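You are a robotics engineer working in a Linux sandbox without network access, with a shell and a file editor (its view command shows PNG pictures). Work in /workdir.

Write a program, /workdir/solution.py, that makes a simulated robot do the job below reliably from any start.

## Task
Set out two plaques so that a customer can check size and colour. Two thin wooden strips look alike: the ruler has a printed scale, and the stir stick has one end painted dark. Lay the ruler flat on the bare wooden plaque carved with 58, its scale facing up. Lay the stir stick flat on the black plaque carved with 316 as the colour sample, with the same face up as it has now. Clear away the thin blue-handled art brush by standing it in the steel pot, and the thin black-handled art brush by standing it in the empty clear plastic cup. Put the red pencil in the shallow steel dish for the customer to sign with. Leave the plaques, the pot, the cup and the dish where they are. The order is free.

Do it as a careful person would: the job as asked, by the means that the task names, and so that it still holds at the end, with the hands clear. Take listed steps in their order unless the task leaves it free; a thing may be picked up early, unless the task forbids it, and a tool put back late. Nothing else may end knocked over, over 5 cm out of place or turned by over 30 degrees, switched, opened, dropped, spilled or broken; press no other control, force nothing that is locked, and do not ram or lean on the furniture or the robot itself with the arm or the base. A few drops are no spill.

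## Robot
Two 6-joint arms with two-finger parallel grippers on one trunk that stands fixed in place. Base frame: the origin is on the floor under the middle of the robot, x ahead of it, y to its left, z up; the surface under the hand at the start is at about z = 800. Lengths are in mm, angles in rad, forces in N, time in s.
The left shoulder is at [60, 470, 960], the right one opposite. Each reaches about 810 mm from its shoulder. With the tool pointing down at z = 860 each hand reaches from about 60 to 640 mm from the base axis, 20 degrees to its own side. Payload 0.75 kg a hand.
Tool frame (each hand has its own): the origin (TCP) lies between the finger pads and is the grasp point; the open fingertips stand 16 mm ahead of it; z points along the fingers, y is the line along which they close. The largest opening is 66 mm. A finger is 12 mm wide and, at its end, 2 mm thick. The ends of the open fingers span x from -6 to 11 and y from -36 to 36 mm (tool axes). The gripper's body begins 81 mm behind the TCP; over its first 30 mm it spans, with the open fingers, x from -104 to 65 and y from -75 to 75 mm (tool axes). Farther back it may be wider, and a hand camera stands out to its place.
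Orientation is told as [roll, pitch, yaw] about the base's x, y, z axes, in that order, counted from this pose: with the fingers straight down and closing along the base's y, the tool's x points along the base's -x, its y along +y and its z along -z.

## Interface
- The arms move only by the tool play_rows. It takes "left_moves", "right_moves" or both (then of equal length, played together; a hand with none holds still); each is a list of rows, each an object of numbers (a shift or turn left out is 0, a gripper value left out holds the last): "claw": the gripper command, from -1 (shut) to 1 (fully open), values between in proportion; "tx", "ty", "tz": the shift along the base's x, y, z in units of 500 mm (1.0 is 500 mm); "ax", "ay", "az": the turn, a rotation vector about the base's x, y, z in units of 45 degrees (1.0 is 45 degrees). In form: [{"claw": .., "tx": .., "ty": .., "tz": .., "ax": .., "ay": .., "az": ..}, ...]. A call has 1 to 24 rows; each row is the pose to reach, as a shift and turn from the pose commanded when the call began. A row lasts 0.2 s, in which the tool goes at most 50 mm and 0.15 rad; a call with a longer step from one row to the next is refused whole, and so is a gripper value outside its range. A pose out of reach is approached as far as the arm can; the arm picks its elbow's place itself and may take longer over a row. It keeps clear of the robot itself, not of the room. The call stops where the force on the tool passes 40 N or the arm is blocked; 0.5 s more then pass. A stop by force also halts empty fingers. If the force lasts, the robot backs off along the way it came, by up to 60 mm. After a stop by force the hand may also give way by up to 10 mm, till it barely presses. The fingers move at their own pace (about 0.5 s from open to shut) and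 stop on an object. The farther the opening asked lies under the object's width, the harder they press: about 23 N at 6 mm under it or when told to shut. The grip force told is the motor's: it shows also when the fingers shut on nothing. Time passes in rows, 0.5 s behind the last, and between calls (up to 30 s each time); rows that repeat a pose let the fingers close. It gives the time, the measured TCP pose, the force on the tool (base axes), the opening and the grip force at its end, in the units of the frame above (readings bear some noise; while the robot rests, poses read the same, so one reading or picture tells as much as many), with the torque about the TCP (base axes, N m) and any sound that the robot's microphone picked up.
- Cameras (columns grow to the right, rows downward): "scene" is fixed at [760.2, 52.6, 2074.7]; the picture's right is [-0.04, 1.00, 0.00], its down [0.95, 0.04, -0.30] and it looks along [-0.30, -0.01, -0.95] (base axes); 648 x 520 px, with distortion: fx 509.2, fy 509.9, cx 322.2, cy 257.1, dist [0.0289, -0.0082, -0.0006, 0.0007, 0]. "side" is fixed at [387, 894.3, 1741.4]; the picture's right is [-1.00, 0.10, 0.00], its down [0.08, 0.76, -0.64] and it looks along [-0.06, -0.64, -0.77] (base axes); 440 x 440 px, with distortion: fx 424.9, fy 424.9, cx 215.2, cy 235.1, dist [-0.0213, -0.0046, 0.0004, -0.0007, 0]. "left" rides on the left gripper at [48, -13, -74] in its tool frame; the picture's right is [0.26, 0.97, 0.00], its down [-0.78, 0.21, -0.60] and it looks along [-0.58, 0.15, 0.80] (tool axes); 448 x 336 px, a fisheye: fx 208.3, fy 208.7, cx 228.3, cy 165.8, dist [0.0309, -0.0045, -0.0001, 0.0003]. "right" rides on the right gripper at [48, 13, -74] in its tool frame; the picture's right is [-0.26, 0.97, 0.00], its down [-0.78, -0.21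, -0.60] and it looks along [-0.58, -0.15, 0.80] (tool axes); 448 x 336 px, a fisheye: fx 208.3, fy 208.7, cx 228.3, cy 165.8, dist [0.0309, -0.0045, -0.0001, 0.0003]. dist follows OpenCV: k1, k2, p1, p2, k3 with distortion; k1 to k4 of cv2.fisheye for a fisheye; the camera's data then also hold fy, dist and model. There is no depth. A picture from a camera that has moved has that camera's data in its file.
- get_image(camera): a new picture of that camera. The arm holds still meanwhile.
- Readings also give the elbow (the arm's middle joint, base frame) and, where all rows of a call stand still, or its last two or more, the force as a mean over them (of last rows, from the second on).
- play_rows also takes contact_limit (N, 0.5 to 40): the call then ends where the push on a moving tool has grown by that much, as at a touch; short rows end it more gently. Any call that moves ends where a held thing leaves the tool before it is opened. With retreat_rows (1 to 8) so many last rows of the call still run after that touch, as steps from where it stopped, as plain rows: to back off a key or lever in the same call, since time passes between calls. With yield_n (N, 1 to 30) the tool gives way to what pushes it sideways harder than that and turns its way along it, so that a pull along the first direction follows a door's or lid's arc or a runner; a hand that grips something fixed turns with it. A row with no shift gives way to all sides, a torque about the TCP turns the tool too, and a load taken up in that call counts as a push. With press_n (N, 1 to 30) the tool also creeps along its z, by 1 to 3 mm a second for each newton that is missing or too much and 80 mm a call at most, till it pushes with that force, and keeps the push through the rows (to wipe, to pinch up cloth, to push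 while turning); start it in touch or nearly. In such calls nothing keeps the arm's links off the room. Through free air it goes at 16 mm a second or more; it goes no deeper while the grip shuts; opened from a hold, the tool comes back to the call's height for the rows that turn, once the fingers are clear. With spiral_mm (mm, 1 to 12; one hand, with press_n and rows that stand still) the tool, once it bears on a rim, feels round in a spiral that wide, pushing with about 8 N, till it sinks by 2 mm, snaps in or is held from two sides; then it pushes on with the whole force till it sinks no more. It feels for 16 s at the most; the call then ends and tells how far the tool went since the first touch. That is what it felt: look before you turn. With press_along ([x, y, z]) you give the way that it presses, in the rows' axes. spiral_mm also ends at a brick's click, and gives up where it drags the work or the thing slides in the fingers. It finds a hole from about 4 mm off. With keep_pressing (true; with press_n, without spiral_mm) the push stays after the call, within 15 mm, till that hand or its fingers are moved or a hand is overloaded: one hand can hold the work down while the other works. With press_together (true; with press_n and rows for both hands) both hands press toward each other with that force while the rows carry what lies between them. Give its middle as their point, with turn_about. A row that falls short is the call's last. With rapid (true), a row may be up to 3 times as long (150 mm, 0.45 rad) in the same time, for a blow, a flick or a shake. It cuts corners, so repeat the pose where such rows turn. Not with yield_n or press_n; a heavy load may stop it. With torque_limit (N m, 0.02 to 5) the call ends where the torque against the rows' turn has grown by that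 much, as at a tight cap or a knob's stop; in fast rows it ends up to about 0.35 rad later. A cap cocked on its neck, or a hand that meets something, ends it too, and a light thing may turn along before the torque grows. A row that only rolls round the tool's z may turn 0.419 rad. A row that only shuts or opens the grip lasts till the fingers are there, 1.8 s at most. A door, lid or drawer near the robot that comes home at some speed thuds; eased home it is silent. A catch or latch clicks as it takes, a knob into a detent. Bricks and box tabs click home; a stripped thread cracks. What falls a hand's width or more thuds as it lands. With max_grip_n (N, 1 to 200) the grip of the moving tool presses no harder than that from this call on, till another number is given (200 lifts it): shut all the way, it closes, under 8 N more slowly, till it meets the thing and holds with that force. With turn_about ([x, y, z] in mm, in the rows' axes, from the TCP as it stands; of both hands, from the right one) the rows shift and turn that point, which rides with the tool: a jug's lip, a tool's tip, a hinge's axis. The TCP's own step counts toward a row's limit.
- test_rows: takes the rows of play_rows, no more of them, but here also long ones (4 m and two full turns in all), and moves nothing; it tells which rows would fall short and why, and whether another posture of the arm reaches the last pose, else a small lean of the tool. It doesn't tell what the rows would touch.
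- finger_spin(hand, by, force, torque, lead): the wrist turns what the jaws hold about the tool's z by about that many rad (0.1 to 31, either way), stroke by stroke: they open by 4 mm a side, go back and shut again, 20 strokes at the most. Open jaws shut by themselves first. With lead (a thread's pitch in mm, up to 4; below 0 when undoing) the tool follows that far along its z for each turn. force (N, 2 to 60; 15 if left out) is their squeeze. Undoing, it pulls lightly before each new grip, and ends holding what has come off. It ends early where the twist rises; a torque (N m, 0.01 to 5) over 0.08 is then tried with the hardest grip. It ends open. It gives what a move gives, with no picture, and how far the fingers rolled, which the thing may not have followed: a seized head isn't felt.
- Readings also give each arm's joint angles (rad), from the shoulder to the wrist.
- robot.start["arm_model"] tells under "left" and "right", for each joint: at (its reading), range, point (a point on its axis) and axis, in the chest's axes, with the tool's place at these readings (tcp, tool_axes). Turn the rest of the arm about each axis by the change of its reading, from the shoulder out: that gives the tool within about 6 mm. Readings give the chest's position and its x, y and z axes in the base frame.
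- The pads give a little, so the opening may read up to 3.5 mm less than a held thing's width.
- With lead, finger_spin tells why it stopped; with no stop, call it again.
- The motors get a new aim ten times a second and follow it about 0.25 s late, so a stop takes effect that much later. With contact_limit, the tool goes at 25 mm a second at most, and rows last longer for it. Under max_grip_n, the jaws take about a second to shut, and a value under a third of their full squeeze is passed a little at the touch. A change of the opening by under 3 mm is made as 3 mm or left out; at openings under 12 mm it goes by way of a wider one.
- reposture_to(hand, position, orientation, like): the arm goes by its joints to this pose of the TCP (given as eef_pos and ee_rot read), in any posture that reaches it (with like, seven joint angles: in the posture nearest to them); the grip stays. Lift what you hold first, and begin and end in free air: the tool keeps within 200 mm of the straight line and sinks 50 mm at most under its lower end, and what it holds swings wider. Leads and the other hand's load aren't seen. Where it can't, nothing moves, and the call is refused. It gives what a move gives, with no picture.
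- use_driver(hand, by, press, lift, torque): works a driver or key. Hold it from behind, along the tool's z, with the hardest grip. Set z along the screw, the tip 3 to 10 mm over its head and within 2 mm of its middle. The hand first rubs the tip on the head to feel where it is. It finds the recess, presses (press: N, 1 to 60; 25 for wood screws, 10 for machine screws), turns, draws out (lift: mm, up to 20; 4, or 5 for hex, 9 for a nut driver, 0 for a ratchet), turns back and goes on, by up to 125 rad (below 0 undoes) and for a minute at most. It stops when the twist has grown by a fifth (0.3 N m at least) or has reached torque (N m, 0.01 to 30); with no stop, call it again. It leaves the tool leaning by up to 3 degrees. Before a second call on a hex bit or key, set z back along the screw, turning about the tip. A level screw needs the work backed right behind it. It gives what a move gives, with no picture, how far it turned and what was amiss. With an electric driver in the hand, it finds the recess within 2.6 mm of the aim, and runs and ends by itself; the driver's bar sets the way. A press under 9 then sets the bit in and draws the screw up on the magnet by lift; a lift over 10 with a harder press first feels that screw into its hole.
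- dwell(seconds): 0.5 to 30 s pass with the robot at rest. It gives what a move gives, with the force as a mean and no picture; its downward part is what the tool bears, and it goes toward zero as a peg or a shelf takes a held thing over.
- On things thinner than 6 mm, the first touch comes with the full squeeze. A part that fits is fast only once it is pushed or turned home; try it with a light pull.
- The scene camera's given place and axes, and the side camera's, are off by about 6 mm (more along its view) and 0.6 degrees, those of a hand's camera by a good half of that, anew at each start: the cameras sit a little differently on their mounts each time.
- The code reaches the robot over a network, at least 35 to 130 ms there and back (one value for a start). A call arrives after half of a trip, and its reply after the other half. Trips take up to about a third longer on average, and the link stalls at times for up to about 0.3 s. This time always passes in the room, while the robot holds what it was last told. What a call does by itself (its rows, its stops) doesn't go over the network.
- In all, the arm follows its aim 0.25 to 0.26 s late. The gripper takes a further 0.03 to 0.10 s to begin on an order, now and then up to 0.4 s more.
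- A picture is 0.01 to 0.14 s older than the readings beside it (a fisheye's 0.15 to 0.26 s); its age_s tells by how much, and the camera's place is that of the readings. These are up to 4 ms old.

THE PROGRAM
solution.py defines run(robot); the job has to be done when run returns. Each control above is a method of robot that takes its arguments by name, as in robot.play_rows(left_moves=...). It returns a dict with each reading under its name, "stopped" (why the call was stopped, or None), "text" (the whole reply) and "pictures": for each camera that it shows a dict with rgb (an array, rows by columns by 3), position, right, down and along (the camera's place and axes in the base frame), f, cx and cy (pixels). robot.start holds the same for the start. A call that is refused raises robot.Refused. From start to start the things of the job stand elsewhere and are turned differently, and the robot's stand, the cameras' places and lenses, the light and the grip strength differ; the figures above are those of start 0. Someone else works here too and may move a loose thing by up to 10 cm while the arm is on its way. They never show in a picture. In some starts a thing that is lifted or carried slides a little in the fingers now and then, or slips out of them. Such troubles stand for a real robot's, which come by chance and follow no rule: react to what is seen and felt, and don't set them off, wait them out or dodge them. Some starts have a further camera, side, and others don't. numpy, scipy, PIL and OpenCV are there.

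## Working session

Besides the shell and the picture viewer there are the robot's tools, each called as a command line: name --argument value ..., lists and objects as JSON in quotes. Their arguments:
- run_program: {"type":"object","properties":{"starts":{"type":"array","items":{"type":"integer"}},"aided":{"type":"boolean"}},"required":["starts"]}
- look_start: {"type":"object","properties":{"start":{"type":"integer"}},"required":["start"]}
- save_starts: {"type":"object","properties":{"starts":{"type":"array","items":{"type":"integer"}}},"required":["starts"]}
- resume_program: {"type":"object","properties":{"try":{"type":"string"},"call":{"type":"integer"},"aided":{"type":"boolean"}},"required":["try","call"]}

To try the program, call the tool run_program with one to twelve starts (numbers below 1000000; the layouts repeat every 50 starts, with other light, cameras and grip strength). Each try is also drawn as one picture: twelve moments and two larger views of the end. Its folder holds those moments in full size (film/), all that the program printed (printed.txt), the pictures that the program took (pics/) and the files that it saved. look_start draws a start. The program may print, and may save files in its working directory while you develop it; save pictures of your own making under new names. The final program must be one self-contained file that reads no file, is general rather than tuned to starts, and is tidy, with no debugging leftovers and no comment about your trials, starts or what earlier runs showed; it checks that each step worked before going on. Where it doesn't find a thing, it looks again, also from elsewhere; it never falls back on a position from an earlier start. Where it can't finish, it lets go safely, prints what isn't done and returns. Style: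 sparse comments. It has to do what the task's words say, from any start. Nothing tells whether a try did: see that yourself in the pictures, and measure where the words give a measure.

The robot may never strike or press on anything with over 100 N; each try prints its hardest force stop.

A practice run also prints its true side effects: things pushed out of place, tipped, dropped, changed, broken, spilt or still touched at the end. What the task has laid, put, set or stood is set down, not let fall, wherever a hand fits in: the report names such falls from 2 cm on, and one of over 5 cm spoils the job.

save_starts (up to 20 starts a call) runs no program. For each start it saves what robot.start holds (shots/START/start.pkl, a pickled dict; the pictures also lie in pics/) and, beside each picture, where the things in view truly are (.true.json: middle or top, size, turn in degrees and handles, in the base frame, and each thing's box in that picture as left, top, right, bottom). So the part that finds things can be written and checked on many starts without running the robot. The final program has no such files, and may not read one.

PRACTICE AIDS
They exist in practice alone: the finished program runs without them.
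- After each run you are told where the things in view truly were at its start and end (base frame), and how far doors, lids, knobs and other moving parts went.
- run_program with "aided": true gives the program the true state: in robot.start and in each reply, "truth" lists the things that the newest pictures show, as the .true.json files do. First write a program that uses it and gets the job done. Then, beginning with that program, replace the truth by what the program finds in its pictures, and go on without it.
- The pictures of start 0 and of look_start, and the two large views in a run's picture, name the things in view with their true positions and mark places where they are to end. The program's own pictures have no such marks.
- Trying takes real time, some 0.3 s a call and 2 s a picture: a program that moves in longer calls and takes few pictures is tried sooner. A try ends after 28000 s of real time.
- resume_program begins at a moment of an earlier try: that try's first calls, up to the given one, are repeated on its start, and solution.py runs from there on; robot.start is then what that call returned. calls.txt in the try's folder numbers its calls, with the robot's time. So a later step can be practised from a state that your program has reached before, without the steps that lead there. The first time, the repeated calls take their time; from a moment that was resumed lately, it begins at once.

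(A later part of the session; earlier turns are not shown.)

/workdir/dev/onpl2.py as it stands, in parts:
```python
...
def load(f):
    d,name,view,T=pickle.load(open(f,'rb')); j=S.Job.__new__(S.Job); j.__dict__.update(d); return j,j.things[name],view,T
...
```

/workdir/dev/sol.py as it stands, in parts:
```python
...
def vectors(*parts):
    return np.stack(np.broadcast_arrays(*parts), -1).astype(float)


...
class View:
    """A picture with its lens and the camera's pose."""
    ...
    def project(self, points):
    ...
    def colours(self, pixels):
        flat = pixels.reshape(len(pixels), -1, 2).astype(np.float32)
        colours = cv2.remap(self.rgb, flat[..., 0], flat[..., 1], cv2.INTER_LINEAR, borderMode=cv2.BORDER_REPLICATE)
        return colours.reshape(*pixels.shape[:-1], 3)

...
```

run_program --starts '[90,91,92,93,94,95,96,97,98,99,237,238]' --aided false

```text
start 90: the program ran to its end; ended at 199 s after 135 calls; force stops 0; side effects: none; picture: runs/039_start90/film.png
truly, at the start (base frame, mm): ruler middle [470.0, -370.0, 801.0], turned -90.0 degrees; bare plaque middle [585.0, -373.0, 809.0], turned 88.0 degrees; stir stick middle [470.0, 140.0, 802.0], turned -90.0 degrees; black plaque middle [610.0, 111.0, 809.0], turned -90.0 degrees; art brush middle [323.0, 330.0, 805.0], turned -87.0 degrees; brush pot middle [485.0, -64.0, 852.0], turned 176.0 degrees; art brush middle [302.0, -489.0, 805.0], turned 90.0 degrees; mixing cup middle [365.0, -195.0, 843.0], turned 119.0 degrees; pencil middle [385.0, 136.0, 804.0], turned 73.0 degrees; steel parts dish middle [517.0, 448.0, 820.0], turned 13.0 degrees
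truly, at the end (base frame, mm): ruler middle [585.0, -381.0, 821.0], turned -93.0 degrees; bare plaque middle [585.0, -373.0, 809.0], turned 87.0 degrees; stir stick middle [603.0, 129.0, 821.0], turned -90.0 degrees; black plaque middle [610.0, 111.0, 809.0], turned -90.0 degrees; art brush middle [490.0, -90.0, 899.0], turned -79.0 degrees; brush pot middle [485.0, -64.0, 852.0], turned 176.0 degrees; art brush middle [332.0, -171.0, 890.0], turned 146.0 degrees; mixing cup middle [365.0, -195.0, 843.0], turned 119.0 degrees; pencil middle [507.0, 485.0, 834.0], turned 105.0 degrees; steel parts dish middle [517.0, 448.0, 820.0], turned 13.0 degrees
truly, parts that move: right table drawer slides from 0 (shut) to 320 (open) mm: 0 at the start, 0 to 0 on the way, 0 at the end; middle table drawer slides from 0 (shut) to 320 (open) mm: 0 at the start, 0 to 0 on the way, 0 at the end

start 91: the program ran to its end; ended at 272 s after 178 calls; force stops 0; side effects: none; picture: runs/039_start91/film.png
truly, at the start (base frame, mm): ruler middle [370.0, -497.0, 801.0], turned -89.0 degrees; bare plaque middle [478.0, -447.0, 809.0], turned 91.0 degrees; stir stick middle [381.0, 71.0, 802.0], turned -86.0 degrees; black plaque middle [510.0, 61.0, 809.0], turned -90.0 degrees; art brush middle [272.0, 261.0, 805.0], turned -109.0 degrees; brush pot middle [330.0, -144.0, 852.0], turned 101.0 degrees; art brush middle [291.0, -486.0, 805.0], turned 93.0 degrees; mixing cup middle [258.0, -271.0, 843.0], turned 72.0 degrees; pencil middle [248.0, 39.0, 804.0], turned 82.0 degrees; steel parts dish middle [412.0, 372.0, 820.0], turned 101.0 degrees
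truly, at the end (base frame, mm): ruler middle [478.0, -449.0, 821.0], turned -89.0 degrees; bare plaque middle [480.0, -447.0, 809.0], turned 91.0 degrees; stir stick middle [499.0, 80.0, 821.0], turned -90.0 degrees; black plaque middle [510.0, 61.0, 809.0], turned -90.0 degrees; art brush middle [330.0, -170.0, 899.0], turned -90.0 degrees; brush pot middle [330.0, -144.0, 852.0], turned 101.0 degrees; art brush middle [293.0, -292.0, 890.0], turned -30.0 degrees; mixing cup middle [257.0, -271.0, 843.0], turned 72.0 degrees; pencil middle [397.0, 400.0, 832.0], turned 120.0 degrees; steel parts dish middle [412.0, 372.0, 820.0], turned 101.0 degrees
Trying again: the ruler slipped out of the fingers.
Trying again: the stir stick slipped out of the fingers.
Trying again: the pencil is not where it was.

start 92: the program ran to its end; ended at 243 s after 158 calls; force stops 0; side effects: none; picture: runs/039_start92/film.png
truly, at the start (base frame, mm): ruler middle [370.0, -320.0, 801.0], turned -90.0 degrees; bare plaque middle [510.0, -300.0, 809.0], turned -90.0 degrees; stir stick middle [391.0, 151.0, 802.0], turned -93.0 degrees; black plaque middle [510.0, 160.0, 809.0], turned -90.0 degrees; art brush middle [232.0, 305.0, 805.0], turned -87.0 degrees; brush pot middle [400.0, -60.0, 852.0], turned -90.0 degrees; art brush middle [284.0, -449.0, 805.0], turned 122.0 degrees; mixing cup middle [243.0, -118.0, 843.0], turned -11.0 degrees; pencil middle [285.0, 80.0, 804.0], turned 129.0 degrees; steel parts dish middle [418.0, 603.0, 820.0], turned 121.0 degrees
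truly, at the end (base frame, mm): ruler middle [511.0, -299.0, 821.0], turned -90.0 degrees; bare plaque middle [510.0, -300.0, 809.0], turned -90.0 degrees; stir stick middle [510.0, 161.0, 821.0], turned -90.0 degrees; black plaque middle [510.0, 160.0, 809.0], turned -90.0 degrees; art brush middle [400.0, -87.0, 899.0], turned -90.0 degrees; brush pot middle [400.0, -60.0, 852.0], turned -90.0 degrees; art brush middle [210.0, -95.0, 890.0], turned 146.0 degrees; mixing cup middle [244.0, -119.0, 843.0], turned -11.0 degrees; pencil middle [387.0, 584.0, 833.0], turned -150.0 degrees; steel parts dish middle [418.0, 603.0, 820.0], turned 121.0 degrees
Trying again: the stir stick slipped out of the fingers.
Trying again: the stir stick slipped out of the fingers.

start 93: the program ran to its end; ended at 219 s after 144 calls; force stops 0; side effects: none; picture: runs/039_start93/film.png
truly, at the start (base frame, mm): ruler middle [370.0, -320.0, 801.0], turned -90.0 degrees; bare plaque middle [505.0, -349.0, 809.0], turned -78.0 degrees; stir stick middle [341.0, 244.0, 802.0], turned 68.0 degrees; black plaque middle [510.0, 160.0, 809.0], turned -90.0 degrees; art brush middle [215.0, 324.0, 805.0], turned -87.0 degrees; brush pot middle [374.0, -31.0, 852.0], turned 55.0 degrees; art brush middle [229.0, -444.0, 805.0], turned 85.0 degrees; mixing cup middle [264.0, -170.0, 843.0], turned 42.0 degrees; pencil middle [230.0, 109.0, 804.0], turned -88.0 degrees; steel parts dish middle [363.0, 520.0, 820.0], turned 33.0 degrees
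truly, at the end (base frame, mm): ruler middle [505.0, -353.0, 821.0], turned -78.0 degrees; bare plaque middle [505.0, -349.0, 809.0], turned -78.0 degrees; stir stick middle [510.0, 166.0, 821.0], turned 90.0 degrees; black plaque middle [510.0, 160.0, 809.0], turned -90.0 degrees; art brush middle [368.0, -57.0, 899.0], turned -103.0 degrees; brush pot middle [374.0, -31.0, 852.0], turned 55.0 degrees; art brush middle [257.0, -130.0, 890.0], turned 101.0 degrees; mixing cup middle [264.0, -170.0, 843.0], turned 42.0 degrees; pencil middle [328.0, 530.0, 833.0], turned -16.0 degrees; steel parts dish middle [363.0, 520.0, 820.0], turned 33.0 degrees

start 94: the program ran to its end; ended at 210 s after 146 calls; force stops 0; side effects: none; picture: runs/039_start94/film.png
truly, at the start (base frame, mm): ruler middle [420.0, -420.0, 801.0], turned -90.0 degrees; bare plaque middle [596.0, -433.0, 809.0], turned -68.0 degrees; stir stick middle [391.0, 67.0, 802.0], turned 84.0 degrees; black plaque middle [560.0, 61.0, 809.0], turned -90.0 degrees; art brush middle [295.0, 223.0, 805.0], turned -110.0 degrees; brush pot middle [450.0, -160.0, 852.0], turned -90.0 degrees; art brush middle [320.0, -512.0, 805.0], turned 132.0 degrees; mixing cup middle [303.0, -256.0, 843.0], turned 167.0 degrees; pencil middle [277.0, -3.0, 804.0], turned 91.0 degrees; steel parts dish middle [431.0, 438.0, 820.0], turned -168.0 degrees
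truly, at the end (base frame, mm): ruler middle [595.0, -431.0, 821.0], turned -69.0 degrees; bare plaque middle [596.0, -433.0, 809.0], turned -68.0 degrees; stir stick middle [550.0, 82.0, 821.0], turned 90.0 degrees; black plaque middle [560.0, 61.0, 809.0], turned -90.0 degrees; art brush middle [469.0, -178.0, 899.0], turned -41.0 degrees; brush pot middle [450.0, -160.0, 852.0], turned -90.0 degrees; art brush middle [263.0, -258.0, 891.0], turned -179.0 degrees; mixing cup middle [304.0, -256.0, 843.0], turned 167.0 degrees; pencil middle [406.0, 453.0, 832.0], turned 149.0 degrees; steel parts dish middle [431.0, 438.0, 820.0], turned -167.0 degrees

start 95: the program ran to its end; ended at 203 s after 128 calls; force stops 0; side effects: none; picture: runs/039_start95/film.png
truly, at the start (base frame, mm): ruler middle [404.0, -449.0, 801.0], turned -93.0 degrees; bare plaque middle [603.0, -391.0, 809.0], turned 91.0 degrees; stir stick middle [428.0, 158.0, 802.0], turned 95.0 degrees; black plaque middle [536.0, 77.0, 809.0], turned 94.0 degrees; art brush middle [277.0, 241.0, 805.0], turned -109.0 degrees; brush pot middle [375.0, -64.0, 852.0], turned -22.0 degrees; art brush middle [283.0, -455.0, 805.0], turned 92.0 degrees; mixing cup middle [296.0, -219.0, 843.0], turned 50.0 degrees; pencil middle [306.0, 67.0, 804.0], turned 162.0 degrees; steel parts dish middle [479.0, 460.0, 820.0], turned -85.0 degrees
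truly, at the end (base frame, mm): ruler middle [603.0, -392.0, 821.0], turned -89.0 degrees; bare plaque middle [603.0, -391.0, 809.0], turned 91.0 degrees; stir stick middle [527.0, 98.0, 821.0], turned 95.0 degrees; black plaque middle [536.0, 77.0, 809.0], turned 94.0 degrees; art brush middle [375.0, -90.0, 899.0], turned -90.0 degrees; brush pot middle [375.0, -64.0, 852.0], turned -22.0 degrees; art brush middle [260.0, -201.0, 890.0], turned 153.0 degrees; mixing cup middle [297.0, -219.0, 843.0], turned 50.0 degrees; pencil middle [451.0, 432.0, 834.0], turned -134.0 degrees; steel parts dish middle [479.0, 460.0, 820.0], turned -85.0 degrees

start 96: the program ran to its end; ended at 190 s after 125 calls; force stops 0; side effects: none; picture: runs/039_start96/film.png
truly, at the start (base frame, mm): ruler middle [370.0, -370.0, 801.0], turned -90.0 degrees; bare plaque middle [545.0, -391.0, 809.0], turned -111.0 degrees; stir stick middle [375.0, 229.0, 802.0], turned 104.0 degrees; black plaque middle [510.0, 111.0, 809.0], turned -90.0 degrees; art brush middle [282.0, 206.0, 805.0], turned -88.0 degrees; brush pot middle [357.0, -60.0, 852.0], turned -160.0 degrees; art brush middle [255.0, -395.0, 805.0], turned -133.0 degrees; mixing cup middle [264.0, -208.0, 843.0], turned -33.0 degrees; pencil middle [247.0, 85.0, 804.0], turned -93.0 degrees; steel parts dish middle [401.0, 529.0, 820.0], turned -6.0 degrees
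truly, at the end (base frame, mm): ruler middle [544.0, -395.0, 821.0], turned -112.0 degrees; bare plaque middle [545.0, -391.0, 809.0], turned -112.0 degrees; stir stick middle [500.0, 113.0, 821.0], turned 90.0 degrees; black plaque middle [510.0, 111.0, 809.0], turned -90.0 degrees; art brush middle [358.0, -86.0, 899.0], turned -90.0 degrees; brush pot middle [357.0, -60.0, 852.0], turned -160.0 degrees; art brush middle [285.0, -243.0, 890.0], turned -59.0 degrees; mixing cup middle [264.0, -208.0, 843.0], turned -34.0 degrees; pencil middle [367.0, 549.0, 834.0], turned -31.0 degrees; steel parts dish middle [401.0, 529.0, 820.0], turned -6.0 degrees

start 97: the program ran to its end; ended at 208 s after 137 calls; force stops 0; side effects: none; picture: runs/039_start97/film.png
truly, at the start (base frame, mm): ruler middle [420.0, -420.0, 801.0], turned -90.0 degrees; bare plaque middle [639.0, -490.0, 809.0], turned 82.0 degrees; stir stick middle [450.0, 101.0, 802.0], turned -84.0 degrees; black plaque middle [560.0, 61.0, 809.0], turned -90.0 degrees; art brush middle [271.0, 235.0, 805.0], turned 94.0 degrees; brush pot middle [386.0, -121.0, 852.0], turned -110.0 degrees; art brush middle [354.0, -433.0, 805.0], turned 113.0 degrees; mixing cup middle [321.0, -239.0, 843.0], turned -9.0 degrees; pencil middle [320.0, 22.0, 804.0], turned 151.0 degrees; steel parts dish middle [454.0, 500.0, 820.0], turned 159.0 degrees
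truly, at the end (base frame, mm): ruler middle [627.0, -500.0, 821.0], turned -98.0 degrees; bare plaque middle [639.0, -490.0, 809.0], turned 82.0 degrees; stir stick middle [555.0, 81.0, 821.0], turned -90.0 degrees; black plaque middle [560.0, 61.0, 809.0], turned -90.0 degrees; art brush middle [389.0, -148.0, 899.0], turned -88.0 degrees; brush pot middle [386.0, -121.0, 852.0], turned -110.0 degrees; art brush middle [310.0, -200.0, 891.0], turned 107.0 degrees; mixing cup middle [321.0, -240.0, 843.0], turned -9.0 degrees; pencil middle [429.0, 472.0, 834.0], turned -134.0 degrees; steel parts dish middle [454.0, 500.0, 820.0], turned 159.0 degrees

start 98: the program ran to its end; ended at 214 s after 136 calls; force stops 0; side effects: none; picture: runs/039_start98/film.png
truly, at the start (base frame, mm): ruler middle [420.0, -370.0, 801.0], turned -90.0 degrees; bare plaque middle [560.0, -350.0, 809.0], turned -90.0 degrees; stir stick middle [420.0, 140.0, 802.0], turned -90.0 degrees; black plaque middle [560.0, 111.0, 809.0], turned -90.0 degrees; art brush middle [308.0, 286.0, 805.0], turned -115.0 degrees; brush pot middle [404.0, -74.0, 852.0], turned 71.0 degrees; art brush middle [333.0, -465.0, 805.0], turned 98.0 degrees; mixing cup middle [306.0, -193.0, 843.0], turned -99.0 degrees; pencil middle [319.0, 97.0, 804.0], turned 55.0 degrees; steel parts dish middle [460.0, 415.0, 820.0], turned -177.0 degrees
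truly, at the end (base frame, mm): ruler middle [560.0, -352.0, 821.0], turned -90.0 degrees; bare plaque middle [560.0, -350.0, 809.0], turned -90.0 degrees; stir stick middle [551.0, 126.0, 821.0], turned -90.0 degrees; black plaque middle [560.0, 111.0, 809.0], turned -90.0 degrees; art brush middle [407.0, -101.0, 899.0], turned -87.0 degrees; brush pot middle [404.0, -74.0, 852.0], turned 71.0 degrees; art brush middle [315.0, -232.0, 890.0], turned -75.0 degrees; mixing cup middle [305.0, -192.0, 843.0], turned -99.0 degrees; pencil middle [460.0, 453.0, 834.0], turned 89.0 degrees; steel parts dish middle [460.0, 415.0, 820.0], turned -177.0 degrees
Trying again: the blue brush is not where it was.

start 99: the program ran to its end; ended at 219 s after 126 calls; force stops 0; side effects: none; picture: runs/039_start99/film.png
truly, at the start (base frame, mm): ruler middle [416.0, -385.0, 801.0], turned 82.0 degrees; bare plaque middle [560.0, -400.0, 809.0], turned -90.0 degrees; stir stick middle [461.0, 61.0, 802.0], turned -92.0 degrees; black plaque middle [560.0, 61.0, 809.0], turned -90.0 degrees; art brush middle [341.0, 250.0, 805.0], turned -134.0 degrees; brush pot middle [379.0, -71.0, 852.0], turned -34.0 degrees; art brush middle [290.0, -447.0, 805.0], turned 123.0 degrees; mixing cup middle [290.0, -244.0, 843.0], turned 120.0 degrees; pencil middle [269.0, -58.0, 804.0], turned 69.0 degrees; steel parts dish middle [449.0, 427.0, 820.0], turned -3.0 degrees
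truly, at the end (base frame, mm): ruler middle [559.0, -402.0, 821.0], turned 90.0 degrees; bare plaque middle [560.0, -400.0, 809.0], turned -90.0 degrees; stir stick middle [552.0, 78.0, 821.0], turned -90.0 degrees; black plaque middle [559.0, 61.0, 809.0], turned -90.0 degrees; art brush middle [381.0, -97.0, 899.0], turned -86.0 degrees; brush pot middle [379.0, -71.0, 852.0], turned -34.0 degrees; art brush middle [251.0, -235.0, 890.0], turned 167.0 degrees; mixing cup middle [291.0, -244.0, 843.0], turned 120.0 degrees; pencil middle [429.0, 461.0, 834.0], turned 120.0 degrees; steel parts dish middle [449.0, 427.0, 820.0], turned -3.0 degrees

start 237: the program ran to its end; ended at 221 s after 139 calls; force stops 0; side effects: none; picture: runs/039_start237/film.png
truly, at the start (base frame, mm): ruler middle [489.0, -380.0, 801.0], turned 96.0 degrees; bare plaque middle [628.0, -343.0, 809.0], turned 86.0 degrees; stir stick middle [468.0, 162.0, 802.0], turned -98.0 degrees; black plaque middle [610.0, 161.0, 809.0], turned -90.0 degrees; art brush middle [352.0, 333.0, 805.0], turned -94.0 degrees; brush pot middle [500.0, -60.0, 852.0], turned -90.0 degrees; art brush middle [387.0, -462.0, 805.0], turned -116.0 degrees; mixing cup middle [361.0, -146.0, 843.0], turned 169.0 degrees; pencil middle [375.0, 10.0, 804.0], turned -111.0 degrees; steel parts dish middle [496.0, 508.0, 820.0], turned 114.0 degrees; right table drawer middle [511.0, -205.0, 701.0], slid to 0.0 (shut 0.0, open 320.0)
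truly, at the end (base frame, mm): ruler middle [618.0, -344.0, 821.0], turned 86.0 degrees; bare plaque middle [628.0, -343.0, 809.0], turned 86.0 degrees; stir stick middle [600.0, 179.0, 821.0], turned -90.0 degrees; black plaque middle [610.0, 161.0, 809.0], turned -90.0 degrees; art brush middle [509.0, -85.0, 899.0], turned -74.0 degrees; brush pot middle [500.0, -60.0, 852.0], turned -90.0 degrees; art brush middle [371.0, -185.0, 891.0], turned -76.0 degrees; mixing cup middle [361.0, -145.0, 843.0], turned 169.0 degrees; pencil middle [478.0, 542.0, 833.0], turned -61.0 degrees; steel parts dish middle [496.0, 508.0, 820.0], turned 114.0 degrees
truly, parts that move: right table drawer slides from 0 (shut) to 320 (open) mm: 0 at the start, 0 to 0 on the way, 0 at the end; middle table drawer slides from 0 (shut) to 320 (open) mm: 0 at the start, 0 to 0 on the way, 0 at the end
Trying again: the ruler is not where it was.

start 238: the program ran to its end; ended at 243 s after 156 calls; force stops 0; side effects: none; picture: runs/039_start238/film.png
truly, at the start (base frame, mm): ruler middle [452.0, -426.0, 801.0], turned 92.0 degrees; bare plaque middle [560.0, -400.0, 809.0], turned -90.0 degrees; stir stick middle [420.0, 90.0, 802.0], turned -90.0 degrees; black plaque middle [560.0, 60.0, 809.0], turned -90.0 degrees; art brush middle [360.0, 119.0, 805.0], turned 88.0 degrees; brush pot middle [450.0, -160.0, 852.0], turned -90.0 degrees; art brush middle [406.0, -570.0, 805.0], turned -87.0 degrees; mixing cup middle [332.0, -262.0, 843.0], turned -71.0 degrees; pencil middle [260.0, 25.0, 804.0], turned -91.0 degrees; steel parts dish middle [383.0, 443.0, 820.0], turned 130.0 degrees
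truly, at the end (base frame, mm): ruler middle [559.0, -403.0, 821.0], turned 90.0 degrees; bare plaque middle [560.0, -400.0, 809.0], turned -90.0 degrees; stir stick middle [552.0, 79.0, 821.0], turned -90.0 degrees; black plaque middle [560.0, 61.0, 809.0], turned -90.0 degrees; art brush middle [471.0, -176.0, 899.0], turned -41.0 degrees; brush pot middle [450.0, -160.0, 852.0], turned -90.0 degrees; art brush middle [332.0, -303.0, 890.0], turned -91.0 degrees; mixing cup middle [332.0, -262.0, 843.0], turned -71.0 degrees; pencil middle [356.0, 458.0, 831.0], turned -29.0 degrees; steel parts dish middle [383.0, 443.0, 820.0], turned 130.0 degrees
Trying again: the ruler is not where it was.
```

```bash
cd /workdir; cat > dev/ends.py <<'E'
import sys,glob,json,cv2,numpy as np
sys.path.insert(0,'/workdir/dev')
from sol import View,vectors
def top(f,cell=2.0):
    c=json.load(open(f[:-4]+'.json')); c['rgb']=cv2.imread(f); v=View(c)
    x,y=np.meshgrid(np.arange(170,800,cell),np.arange(-680,680,cell),indexing='ij')
    return np.clip(v.colours(v.project(vectors(x,y,820))),0,255).astype(np.uint8)
out=[]
for a in sys.argv[1:]:
    f=a if a.endswith('.png') else sorted(glob.glob(f'/workdir/runs/{a}/pics/*_scene.png'))[-1]
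    im=top(f); cv2.putText(im,f.split('/')[-3][4:]+' '+f.split('/')[-1][:3],(4,16),0,.6,(0,255,255),2); out.append(im)
out+=[out[0]*0]*(len(out)%2)
cv2.imwrite('/workdir/view/ends.png',np.vstack([np.hstack(out[i:i+2]) for i in range(0,len(out),2)]))
E
cat runs/039_start92/pics/000_scene.json | cut -c1-400; ls runs/039_start9[12]/pics/*_scene.png | head -40 | sed 's/.*start//' | tr '\n' ' '; python dev/ends.py 039_start9{0,1,2,3,4,5}; cp view/ends.png view/ends_a.png; python dev/ends.py 039_start9{6,7,8,9} 039_start23{7,8}; cp view/ends.png view/ends_b.png
```

```text
{"position": [94.3, -94.9, 2072.5], "right": [0.5777, -0.8162, 0.0], "down": [-0.8001, -0.5663, -0.1977], "along": [0.1614, 0.1142, -0.9803], "f": 427.0, "cx": 322.2, "cy": 257.1, "fy": 427.5, "dist": [0.0289, -0.0082, -0.0006, 0.0007, 0], "model": "radial", "age_s": 0.079}
91/pics/000_scene.png 91/pics/004_scene.png 91/pics/024_scene.png 91/pics/030_scene.png 91/pics/051_scene.png 91/pics/058_scene.png 91/pics/080_scene.png 91/pics/099_scene.png 91/pics/107_scene.png 91/pics/119_scene.png 91/pics/136_scene.png 91/pics/140_scene.png 91/pics/146_scene.png 91/pics/164_scene.png 91/pics/168_scene.png 91/pics/176_scene.png 91/pics/194_scene.png 91/pics/198_scene.png 91/pics/204_scene.png 92/pics/000_scene.png 92/pics/004_scene.png 92/pics/023_scene.png 92/pics/030_scene.png 92/pics/052_scene.png 92/pics/071_scene.png 92/pics/089_scene.png 92/pics/097_scene.png 92/pics/114_scene.png 92/pics/118_scene.png 92/pics/126_scene.png 92/pics/143_scene.png 92/pics/147_scene.png 92/pics/155_scene.png 92/pics/174_scene.png 92/pics/178_scene.png 92/pics/184_scene.png 
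```

View /workdir/view/ends_a.png

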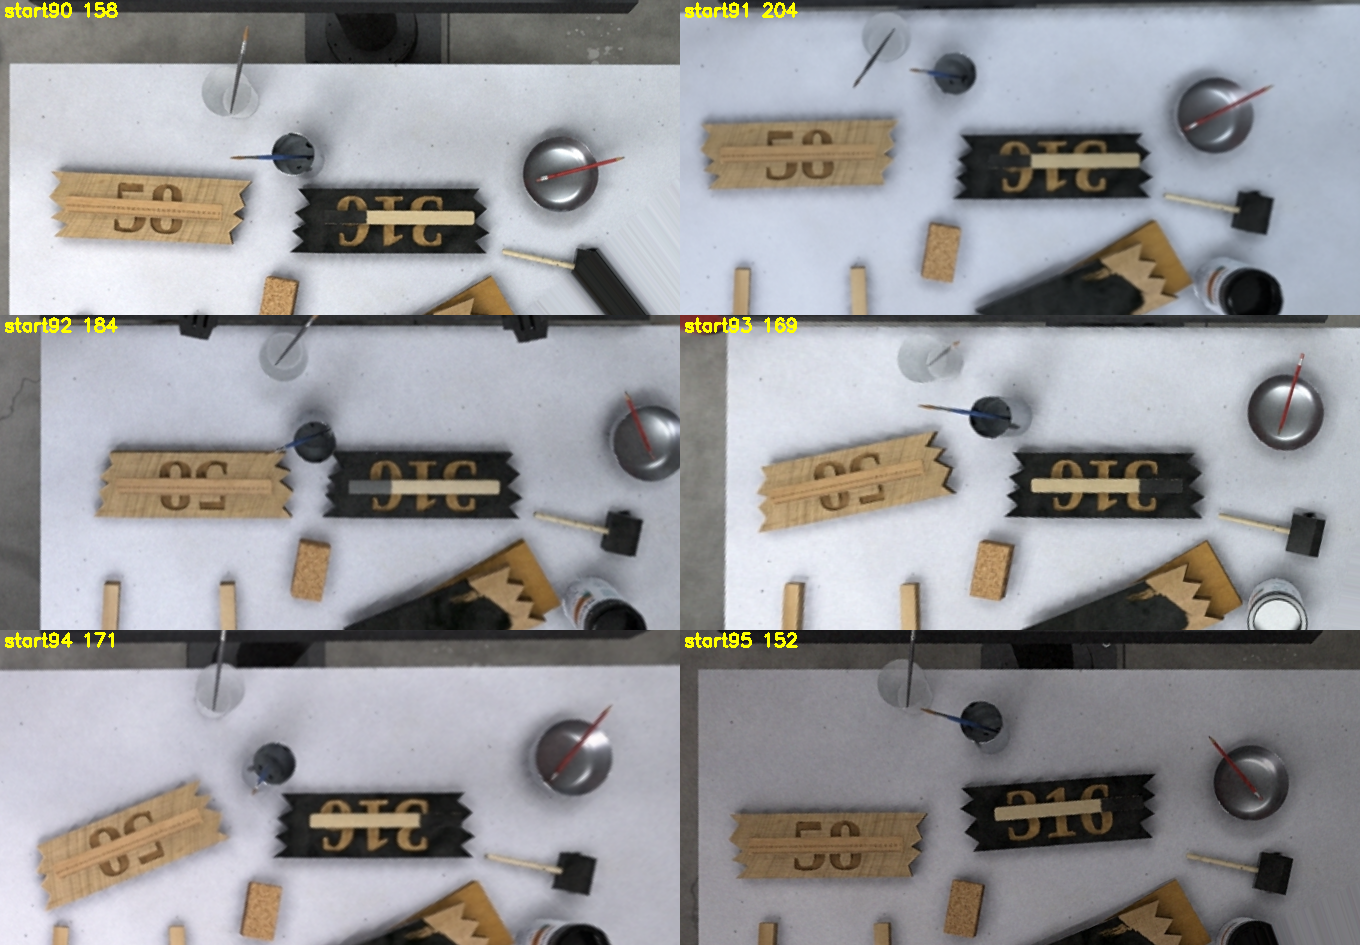

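View /workdir/view/ends_b.png

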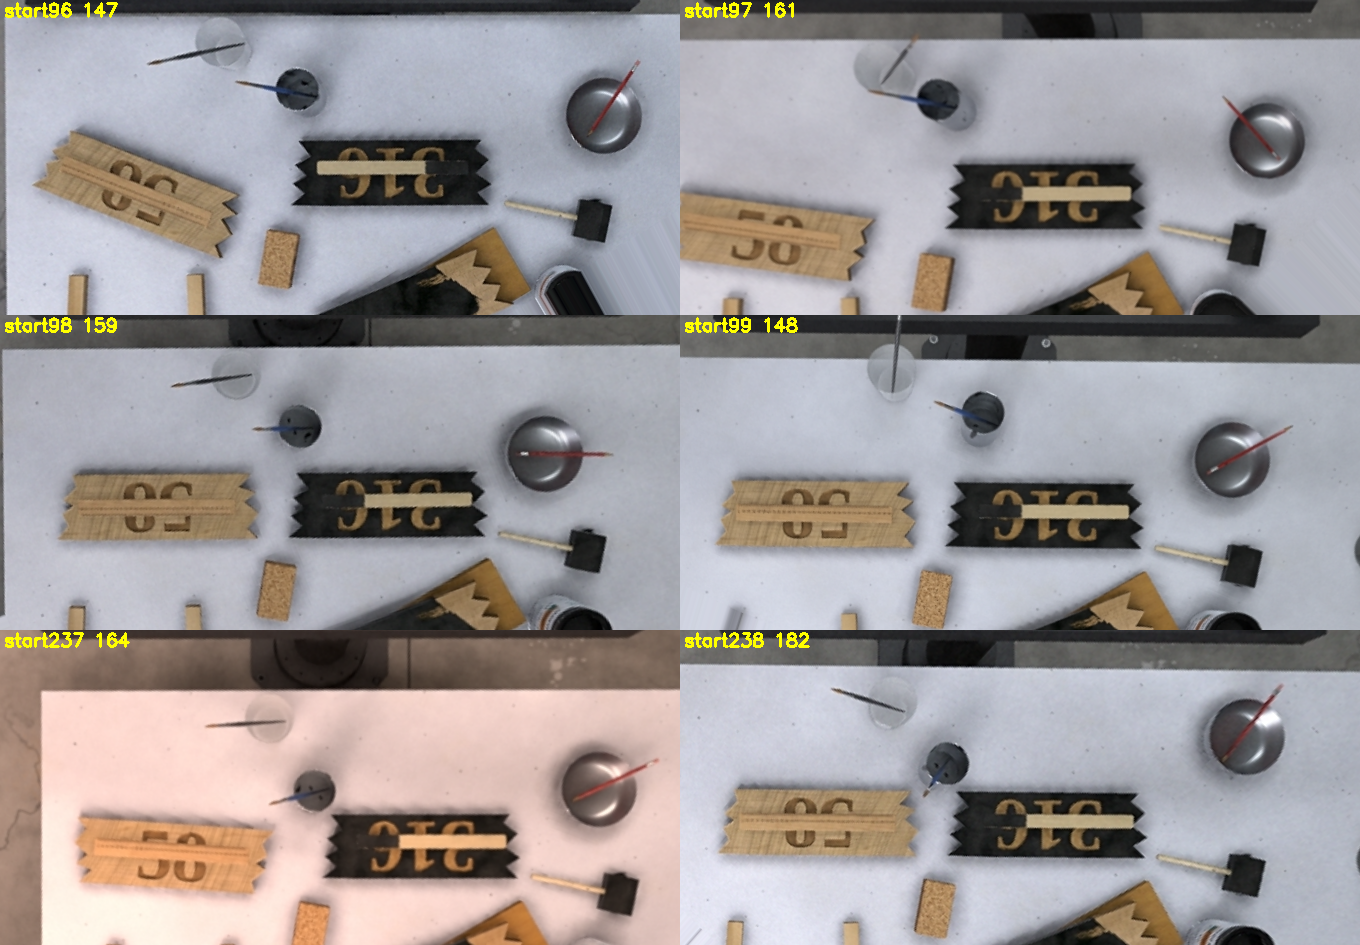

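```bash
cd /workdir; R=/workdir/runs; python dev/ends.py $R/039_start91/pics/{030,080}_scene.png $R/039_start92/pics/{052,071}_scene.png
```

```text
(no output)
```

View /workdir/view/ends.png

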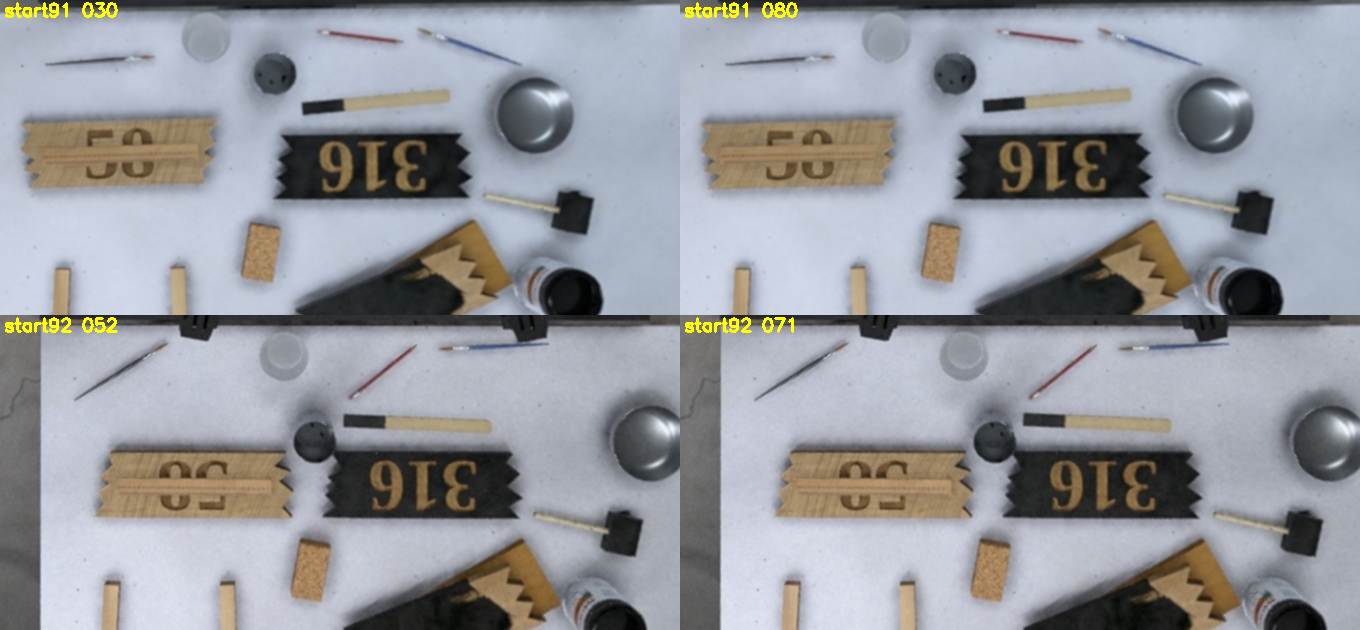

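run_program --starts '[1000,1005,1011,1016,1021,1028,1034,1039,1042,1045]' --aided false

```text
start 1000: the program ran to its end; ended at 209 s after 135 calls; force stops 0; side effects: none; picture: runs/040_start1000/film.png
truly, at the start (base frame, mm): ruler middle [437.0, -365.0, 801.0], turned -98.0 degrees; bare plaque middle [672.0, -346.0, 809.0], turned -94.0 degrees; stir stick middle [470.0, 190.0, 802.0], turned -90.0 degrees; black plaque middle [610.0, 160.0, 809.0], turned -90.0 degrees; art brush middle [410.0, 179.0, 805.0], turned 110.0 degrees; brush pot middle [466.0, -4.0, 852.0], turned 87.0 degrees; art brush middle [333.0, -352.0, 805.0], turned -101.0 degrees; mixing cup middle [348.0, -134.0, 843.0], turned -67.0 degrees; pencil middle [320.0, 133.0, 804.0], turned 72.0 degrees; steel parts dish middle [372.0, 522.0, 820.0], turned 50.0 degrees
truly, at the end (base frame, mm): ruler middle [662.0, -353.0, 821.0], turned -94.0 degrees; bare plaque middle [672.0, -346.0, 809.0], turned -94.0 degrees; stir stick middle [602.0, 182.0, 821.0], turned -89.0 degrees; black plaque middle [610.0, 160.0, 809.0], turned -90.0 degrees; art brush middle [492.0, -13.0, 899.0], turned -16.0 degrees; brush pot middle [466.0, -5.0, 852.0], turned 86.0 degrees; art brush middle [362.0, -173.0, 890.0], turned -73.0 degrees; mixing cup middle [348.0, -134.0, 843.0], turned -67.0 degrees; pencil middle [354.0, 553.0, 833.0], turned 121.0 degrees; steel parts dish middle [372.0, 522.0, 820.0], turned 50.0 degrees
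truly, parts that move: right table drawer slides from 0 (shut) to 320 (open) mm: 0 at the start, 0 to 0 on the way, 0 at the end; middle table drawer slides from 0 (shut) to 320 (open) mm: 0 at the start, 0 to 0 on the way, 0 at the end

start 1005: the program ran to its end; ended at 229 s after 159 calls; force stops 0; side effects: none; picture: runs/040_start1005/film.png
truly, at the start (base frame, mm): ruler middle [420.0, -420.0, 801.0], turned -90.0 degrees; bare plaque middle [616.0, -455.0, 809.0], turned 83.0 degrees; stir stick middle [420.0, 90.0, 802.0], turned -90.0 degrees; black plaque middle [565.0, 38.0, 809.0], turned -86.0 degrees; art brush middle [287.0, 184.0, 805.0], turned -61.0 degrees; brush pot middle [421.0, -122.0, 852.0], turned -62.0 degrees; art brush middle [312.0, -415.0, 805.0], turned 106.0 degrees; mixing cup middle [290.0, -194.0, 843.0], turned 124.0 degrees; pencil middle [309.0, 6.0, 804.0], turned -32.0 degrees; steel parts dish middle [413.0, 456.0, 820.0], turned -53.0 degrees
truly, at the end (base frame, mm): ruler middle [615.0, -459.0, 821.0], turned -97.0 degrees; bare plaque middle [616.0, -455.0, 809.0], turned 83.0 degrees; stir stick middle [555.0, 62.0, 821.0], turned -87.0 degrees; black plaque middle [565.0, 38.0, 809.0], turned -86.0 degrees; art brush middle [443.0, -137.0, 899.0], turned -34.0 degrees; brush pot middle [421.0, -122.0, 852.0], turned -62.0 degrees; art brush middle [251.0, -182.0, 891.0], turned 165.0 degrees; mixing cup middle [290.0, -194.0, 843.0], turned 125.0 degrees; pencil middle [376.0, 435.0, 835.0], turned 30.0 degrees; steel parts dish middle [413.0, 456.0, 820.0], turned -53.0 degrees

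start 1011: the program ran to its end; ended at 201 s after 132 calls; force stops 0; side effects: none; picture: runs/040_start1011/film.png
truly, at the start (base frame, mm): ruler middle [470.0, -370.0, 801.0], turned -90.0 degrees; bare plaque middle [660.0, -429.0, 809.0], turned -98.0 degrees; stir stick middle [470.0, 140.0, 802.0], turned -90.0 degrees; black plaque middle [606.0, 69.0, 809.0], turned -91.0 degrees; art brush middle [375.0, 283.0, 805.0], turned -97.0 degrees; brush pot middle [463.0, -75.0, 852.0], turned -21.0 degrees; art brush middle [345.0, -440.0, 805.0], turned -52.0 degrees; mixing cup middle [364.0, -232.0, 843.0], turned 97.0 degrees; pencil middle [393.0, 68.0, 804.0], turned 89.0 degrees; steel parts dish middle [408.0, 506.0, 820.0], turned -102.0 degrees
truly, at the end (base frame, mm): ruler middle [650.0, -436.0, 821.0], turned -98.0 degrees; bare plaque middle [660.0, -429.0, 809.0], turned -98.0 degrees; stir stick middle [593.0, 90.0, 821.0], turned -90.0 degrees; black plaque middle [606.0, 69.0, 809.0], turned -91.0 degrees; art brush middle [488.0, -85.0, 899.0], turned -29.0 degrees; brush pot middle [463.0, -75.0, 852.0], turned -21.0 degrees; art brush middle [364.0, -272.0, 890.0], turned -91.0 degrees; mixing cup middle [364.0, -231.0, 843.0], turned 97.0 degrees; pencil middle [374.0, 522.0, 833.0], turned 150.0 degrees; steel parts dish middle [408.0, 506.0, 820.0], turned -102.0 degrees
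truly, parts that move: right table drawer slides from 0 (shut) to 320 (open) mm: 0 at the start, 0 to 0 on the way, 0 at the end; middle table drawer slides from 0 (shut) to 320 (open) mm: 0 at the start, 0 to 0 on the way, 0 at the end

start 1016: the program ran to its end; ended at 151 s after 102 calls; force stops 1, the hardest at 40 N; side effects: none; picture: runs/040_start1016/film.png
truly, at the start (base frame, mm): ruler middle [377.0, -378.0, 801.0], turned -89.0 degrees; bare plaque middle [514.0, -384.0, 809.0], turned 94.0 degrees; stir stick middle [392.0, 126.0, 802.0], turned 95.0 degrees; black plaque middle [510.0, 111.0, 809.0], turned -90.0 degrees; art brush middle [222.0, 259.0, 805.0], turned 89.0 degrees; brush pot middle [400.0, -110.0, 852.0], turned -90.0 degrees; art brush middle [302.0, -449.0, 805.0], turned 106.0 degrees; mixing cup middle [264.0, -130.0, 843.0], turned 129.0 degrees; pencil middle [265.0, 38.0, 804.0], turned -139.0 degrees; steel parts dish middle [310.0, 477.0, 820.0], turned -83.0 degrees
truly, at the end (base frame, mm): ruler middle [513.0, -385.0, 821.0], turned -86.0 degrees; bare plaque middle [514.0, -384.0, 809.0], turned 94.0 degrees; stir stick middle [501.0, 113.0, 821.0], turned 90.0 degrees; black plaque middle [510.0, 111.0, 809.0], turned -90.0 degrees; art brush middle [222.0, 259.0, 805.0], turned 89.0 degrees; brush pot middle [400.0, -110.0, 852.0], turned -90.0 degrees; art brush middle [237.0, -100.0, 890.0], turned 132.0 degrees; mixing cup middle [264.0, -131.0, 843.0], turned 129.0 degrees; pencil middle [274.0, 497.0, 834.0], turned -30.0 degrees; steel parts dish middle [310.0, 477.0, 820.0], turned -83.0 degrees
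Not done: the blue brush is not in its place at the pot.

start 1021: the program ran to its end; ended at 226 s after 140 calls; force stops 0; side effects: none; picture: runs/040_start1021/film.png
truly, at the start (base frame, mm): ruler middle [411.0, -338.0, 801.0], turned -82.0 degrees; bare plaque middle [610.0, -460.0, 809.0], turned 88.0 degrees; stir stick middle [446.0, 112.0, 802.0], turned 90.0 degrees; black plaque middle [560.0, 110.0, 809.0], turned -90.0 degrees; art brush middle [306.0, 273.0, 805.0], turned 136.0 degrees; brush pot middle [403.0, -96.0, 852.0], turned 90.0 degrees; art brush middle [298.0, -519.0, 805.0], turned 118.0 degrees; mixing cup middle [294.0, -216.0, 843.0], turned 66.0 degrees; pencil middle [301.0, -17.0, 804.0], turned 76.0 degrees; steel parts dish middle [353.0, 476.0, 820.0], turned 86.0 degrees
truly, at the end (base frame, mm): ruler middle [610.0, -461.0, 821.0], turned -92.0 degrees; bare plaque middle [610.0, -460.0, 809.0], turned 88.0 degrees; stir stick middle [554.0, 130.0, 821.0], turned 90.0 degrees; black plaque middle [560.0, 110.0, 809.0], turned -90.0 degrees; art brush middle [426.0, -109.0, 899.0], turned -33.0 degrees; brush pot middle [403.0, -96.0, 852.0], turned 90.0 degrees; art brush middle [253.0, -214.0, 891.0], turned 178.0 degrees; mixing cup middle [294.0, -216.0, 843.0], turned 67.0 degrees; pencil middle [335.0, 511.0, 834.0], turned 120.0 degrees; steel parts dish middle [353.0, 476.0, 820.0], turned 86.0 degrees
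Trying again: the pencil is not where it was.

start 1028: the program ran to its end; ended at 212 s after 131 calls; force stops 0; side effects: none; picture: runs/040_start1028/film.png
truly, at the start (base frame, mm): ruler middle [484.0, -335.0, 801.0], turned -101.0 degrees; bare plaque middle [714.0, -341.0, 809.0], turned -87.0 degrees; stir stick middle [476.0, 201.0, 802.0], turned -92.0 degrees; black plaque middle [610.0, 161.0, 809.0], turned -90.0 degrees; art brush middle [351.0, 264.0, 805.0], turned 127.0 degrees; brush pot middle [455.0, -64.0, 852.0], turned -91.0 degrees; art brush middle [320.0, -421.0, 805.0], turned 88.0 degrees; mixing cup middle [381.0, -171.0, 843.0], turned 176.0 degrees; pencil middle [382.0, 79.0, 804.0], turned -64.0 degrees; steel parts dish middle [520.0, 559.0, 820.0], turned 49.0 degrees
truly, at the end (base frame, mm): ruler middle [684.0, -338.0, 821.0], turned -87.0 degrees; bare plaque middle [714.0, -341.0, 809.0], turned -87.0 degrees; stir stick middle [600.0, 180.0, 821.0], turned -90.0 degrees; black plaque middle [610.0, 161.0, 809.0], turned -90.0 degrees; art brush middle [477.0, -79.0, 899.0], turned -33.0 degrees; brush pot middle [455.0, -64.0, 852.0], turned -91.0 degrees; art brush middle [342.0, -160.0, 891.0], turned 164.0 degrees; mixing cup middle [382.0, -171.0, 843.0], turned 176.0 degrees; pencil middle [484.0, 558.0, 833.0], turned 0.0 degrees; steel parts dish middle [520.0, 559.0, 820.0], turned 49.0 degrees
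truly, parts that move: right table drawer slides from 0 (shut) to 320 (open) mm: 0 at the start, 0 to 0 on the way, 0 at the end; middle table drawer slides from 0 (shut) to 320 (open) mm: 0 at the start, 0 to 0 on the way, 0 at the end

start 1034: the program ran to its end; ended at 230 s after 149 calls; force stops 0; side effects: none; picture: runs/040_start1034/film.png
truly, at the start (base frame, mm): ruler middle [420.0, -370.0, 801.0], turned -90.0 degrees; bare plaque middle [632.0, -386.0, 809.0], turned 84.0 degrees; stir stick middle [387.0, 143.0, 802.0], turned -90.0 degrees; black plaque middle [560.0, 110.0, 809.0], turned -90.0 degrees; art brush middle [312.0, 224.0, 805.0], turned 108.0 degrees; brush pot middle [489.0, -161.0, 852.0], turned 178.0 degrees; art brush middle [298.0, -478.0, 805.0], turned -120.0 degrees; mixing cup middle [300.0, -211.0, 843.0], turned 137.0 degrees; pencil middle [320.0, -44.0, 804.0], turned -74.0 degrees; steel parts dish middle [392.0, 451.0, 820.0], turned -166.0 degrees
truly, at the end (base frame, mm): ruler middle [620.0, -390.0, 821.0], turned -96.0 degrees; bare plaque middle [632.0, -386.0, 809.0], turned 84.0 degrees; stir stick middle [552.0, 130.0, 821.0], turned -90.0 degrees; black plaque middle [560.0, 110.0, 809.0], turned -90.0 degrees; art brush middle [513.0, -173.0, 899.0], turned -28.0 degrees; brush pot middle [489.0, -161.0, 852.0], turned 178.0 degrees; art brush middle [299.0, -252.0, 890.0], turned -90.0 degrees; mixing cup middle [300.0, -210.0, 843.0], turned 137.0 degrees; pencil middle [357.0, 458.0, 832.0], turned -14.0 degrees; steel parts dish middle [392.0, 451.0, 820.0], turned -166.0 degrees

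start 1039: the program ran to its end; ended at 238 s after 152 calls; force stops 0; side effects: none; picture: runs/040_start1039/film.png
truly, at the start (base frame, mm): ruler middle [453.0, -509.0, 801.0], turned -82.0 degrees; bare plaque middle [587.0, -403.0, 809.0], turned -95.0 degrees; stir stick middle [470.0, 90.0, 802.0], turned -90.0 degrees; black plaque middle [610.0, 61.0, 809.0], turned -90.0 degrees; art brush middle [423.0, 155.0, 805.0], turned -101.0 degrees; brush pot middle [463.0, -109.0, 852.0], turned -5.0 degrees; art brush middle [343.0, -438.0, 805.0], turned -67.0 degrees; mixing cup middle [330.0, -166.0, 843.0], turned -97.0 degrees; pencil middle [327.0, 30.0, 804.0], turned -63.0 degrees; steel parts dish middle [489.0, 445.0, 820.0], turned -41.0 degrees; right table drawer middle [511.0, -305.0, 701.0], slid to 0.0 (shut 0.0, open 320.0)
truly, at the end (base frame, mm): ruler middle [588.0, -401.0, 821.0], turned -95.0 degrees; bare plaque middle [587.0, -403.0, 809.0], turned -95.0 degrees; stir stick middle [589.0, 71.0, 821.0], turned -90.0 degrees; black plaque middle [610.0, 61.0, 809.0], turned -90.0 degrees; art brush middle [488.0, -116.0, 899.0], turned -11.0 degrees; brush pot middle [463.0, -109.0, 852.0], turned -5.0 degrees; art brush middle [343.0, -205.0, 890.0], turned -72.0 degrees; mixing cup middle [330.0, -166.0, 843.0], turned -97.0 degrees; pencil middle [451.0, 456.0, 833.0], turned -15.0 degrees; steel parts dish middle [489.0, 445.0, 820.0], turned -41.0 degrees
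truly, parts that move: right table drawer slides from 0 (shut) to 320 (open) mm: 0 at the start, 0 to 0 on the way, 0 at the end; middle table drawer slides from 0 (shut) to 320 (open) mm: 0 at the start, 0 to 0 on the way, 0 at the end
Trying again: the ruler is not where it was.

start 1042: the program ran to its end; ended at 185 s after 127 calls; force stops 0; side effects: none; picture: runs/040_start1042/film.png
truly, at the start (base frame, mm): ruler middle [370.0, -320.0, 801.0], turned -90.0 degrees; bare plaque middle [510.0, -300.0, 809.0], turned -90.0 degrees; stir stick middle [391.0, 151.0, 802.0], turned -93.0 degrees; black plaque middle [510.0, 161.0, 809.0], turned -90.0 degrees; art brush middle [232.0, 305.0, 805.0], turned -87.0 degrees; brush pot middle [400.0, -60.0, 852.0], turned -90.0 degrees; art brush middle [284.0, -449.0, 805.0], turned 122.0 degrees; mixing cup middle [243.0, -118.0, 843.0], turned -11.0 degrees; pencil middle [285.0, 80.0, 804.0], turned 129.0 degrees; steel parts dish middle [418.0, 603.0, 820.0], turned 121.0 degrees
truly, at the end (base frame, mm): ruler middle [509.0, -305.0, 821.0], turned -90.0 degrees; bare plaque middle [510.0, -300.0, 809.0], turned -90.0 degrees; stir stick middle [511.0, 167.0, 821.0], turned -90.0 degrees; black plaque middle [510.0, 161.0, 809.0], turned -90.0 degrees; art brush middle [400.0, -87.0, 899.0], turned -90.0 degrees; brush pot middle [400.0, -60.0, 852.0], turned -90.0 degrees; art brush middle [208.0, -97.0, 890.0], turned 149.0 degrees; mixing cup middle [243.0, -118.0, 843.0], turned -11.0 degrees; pencil middle [384.0, 583.0, 834.0], turned -150.0 degrees; steel parts dish middle [418.0, 603.0, 820.0], turned 121.0 degrees

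start 1045: the program ran to its end; ended at 204 s after 130 calls; force stops 0; side effects: none; picture: runs/040_start1045/film.png
truly, at the start (base frame, mm): ruler middle [404.0, -449.0, 801.0], turned -93.0 degrees; bare plaque middle [603.0, -391.0, 809.0], turned 91.0 degrees; stir stick middle [428.0, 158.0, 802.0], turned 95.0 degrees; black plaque middle [536.0, 77.0, 809.0], turned 94.0 degrees; art brush middle [277.0, 241.0, 805.0], turned -109.0 degrees; brush pot middle [375.0, -64.0, 852.0], turned -22.0 degrees; art brush middle [283.0, -455.0, 805.0], turned 92.0 degrees; mixing cup middle [296.0, -219.0, 843.0], turned 50.0 degrees; pencil middle [306.0, 67.0, 804.0], turned 162.0 degrees; steel parts dish middle [479.0, 460.0, 820.0], turned -85.0 degrees
truly, at the end (base frame, mm): ruler middle [602.0, -392.0, 821.0], turned -89.0 degrees; bare plaque middle [603.0, -391.0, 809.0], turned 91.0 degrees; stir stick middle [525.0, 92.0, 821.0], turned 95.0 degrees; black plaque middle [536.0, 77.0, 809.0], turned 94.0 degrees; art brush middle [372.0, -91.0, 899.0], turned -90.0 degrees; brush pot middle [375.0, -64.0, 852.0], turned -22.0 degrees; art brush middle [268.0, -190.0, 890.0], turned 132.0 degrees; mixing cup middle [296.0, -219.0, 843.0], turned 50.0 degrees; pencil middle [447.0, 432.0, 834.0], turned -134.0 degrees; steel parts dish middle [479.0, 460.0, 820.0], turned -85.0 degrees
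```

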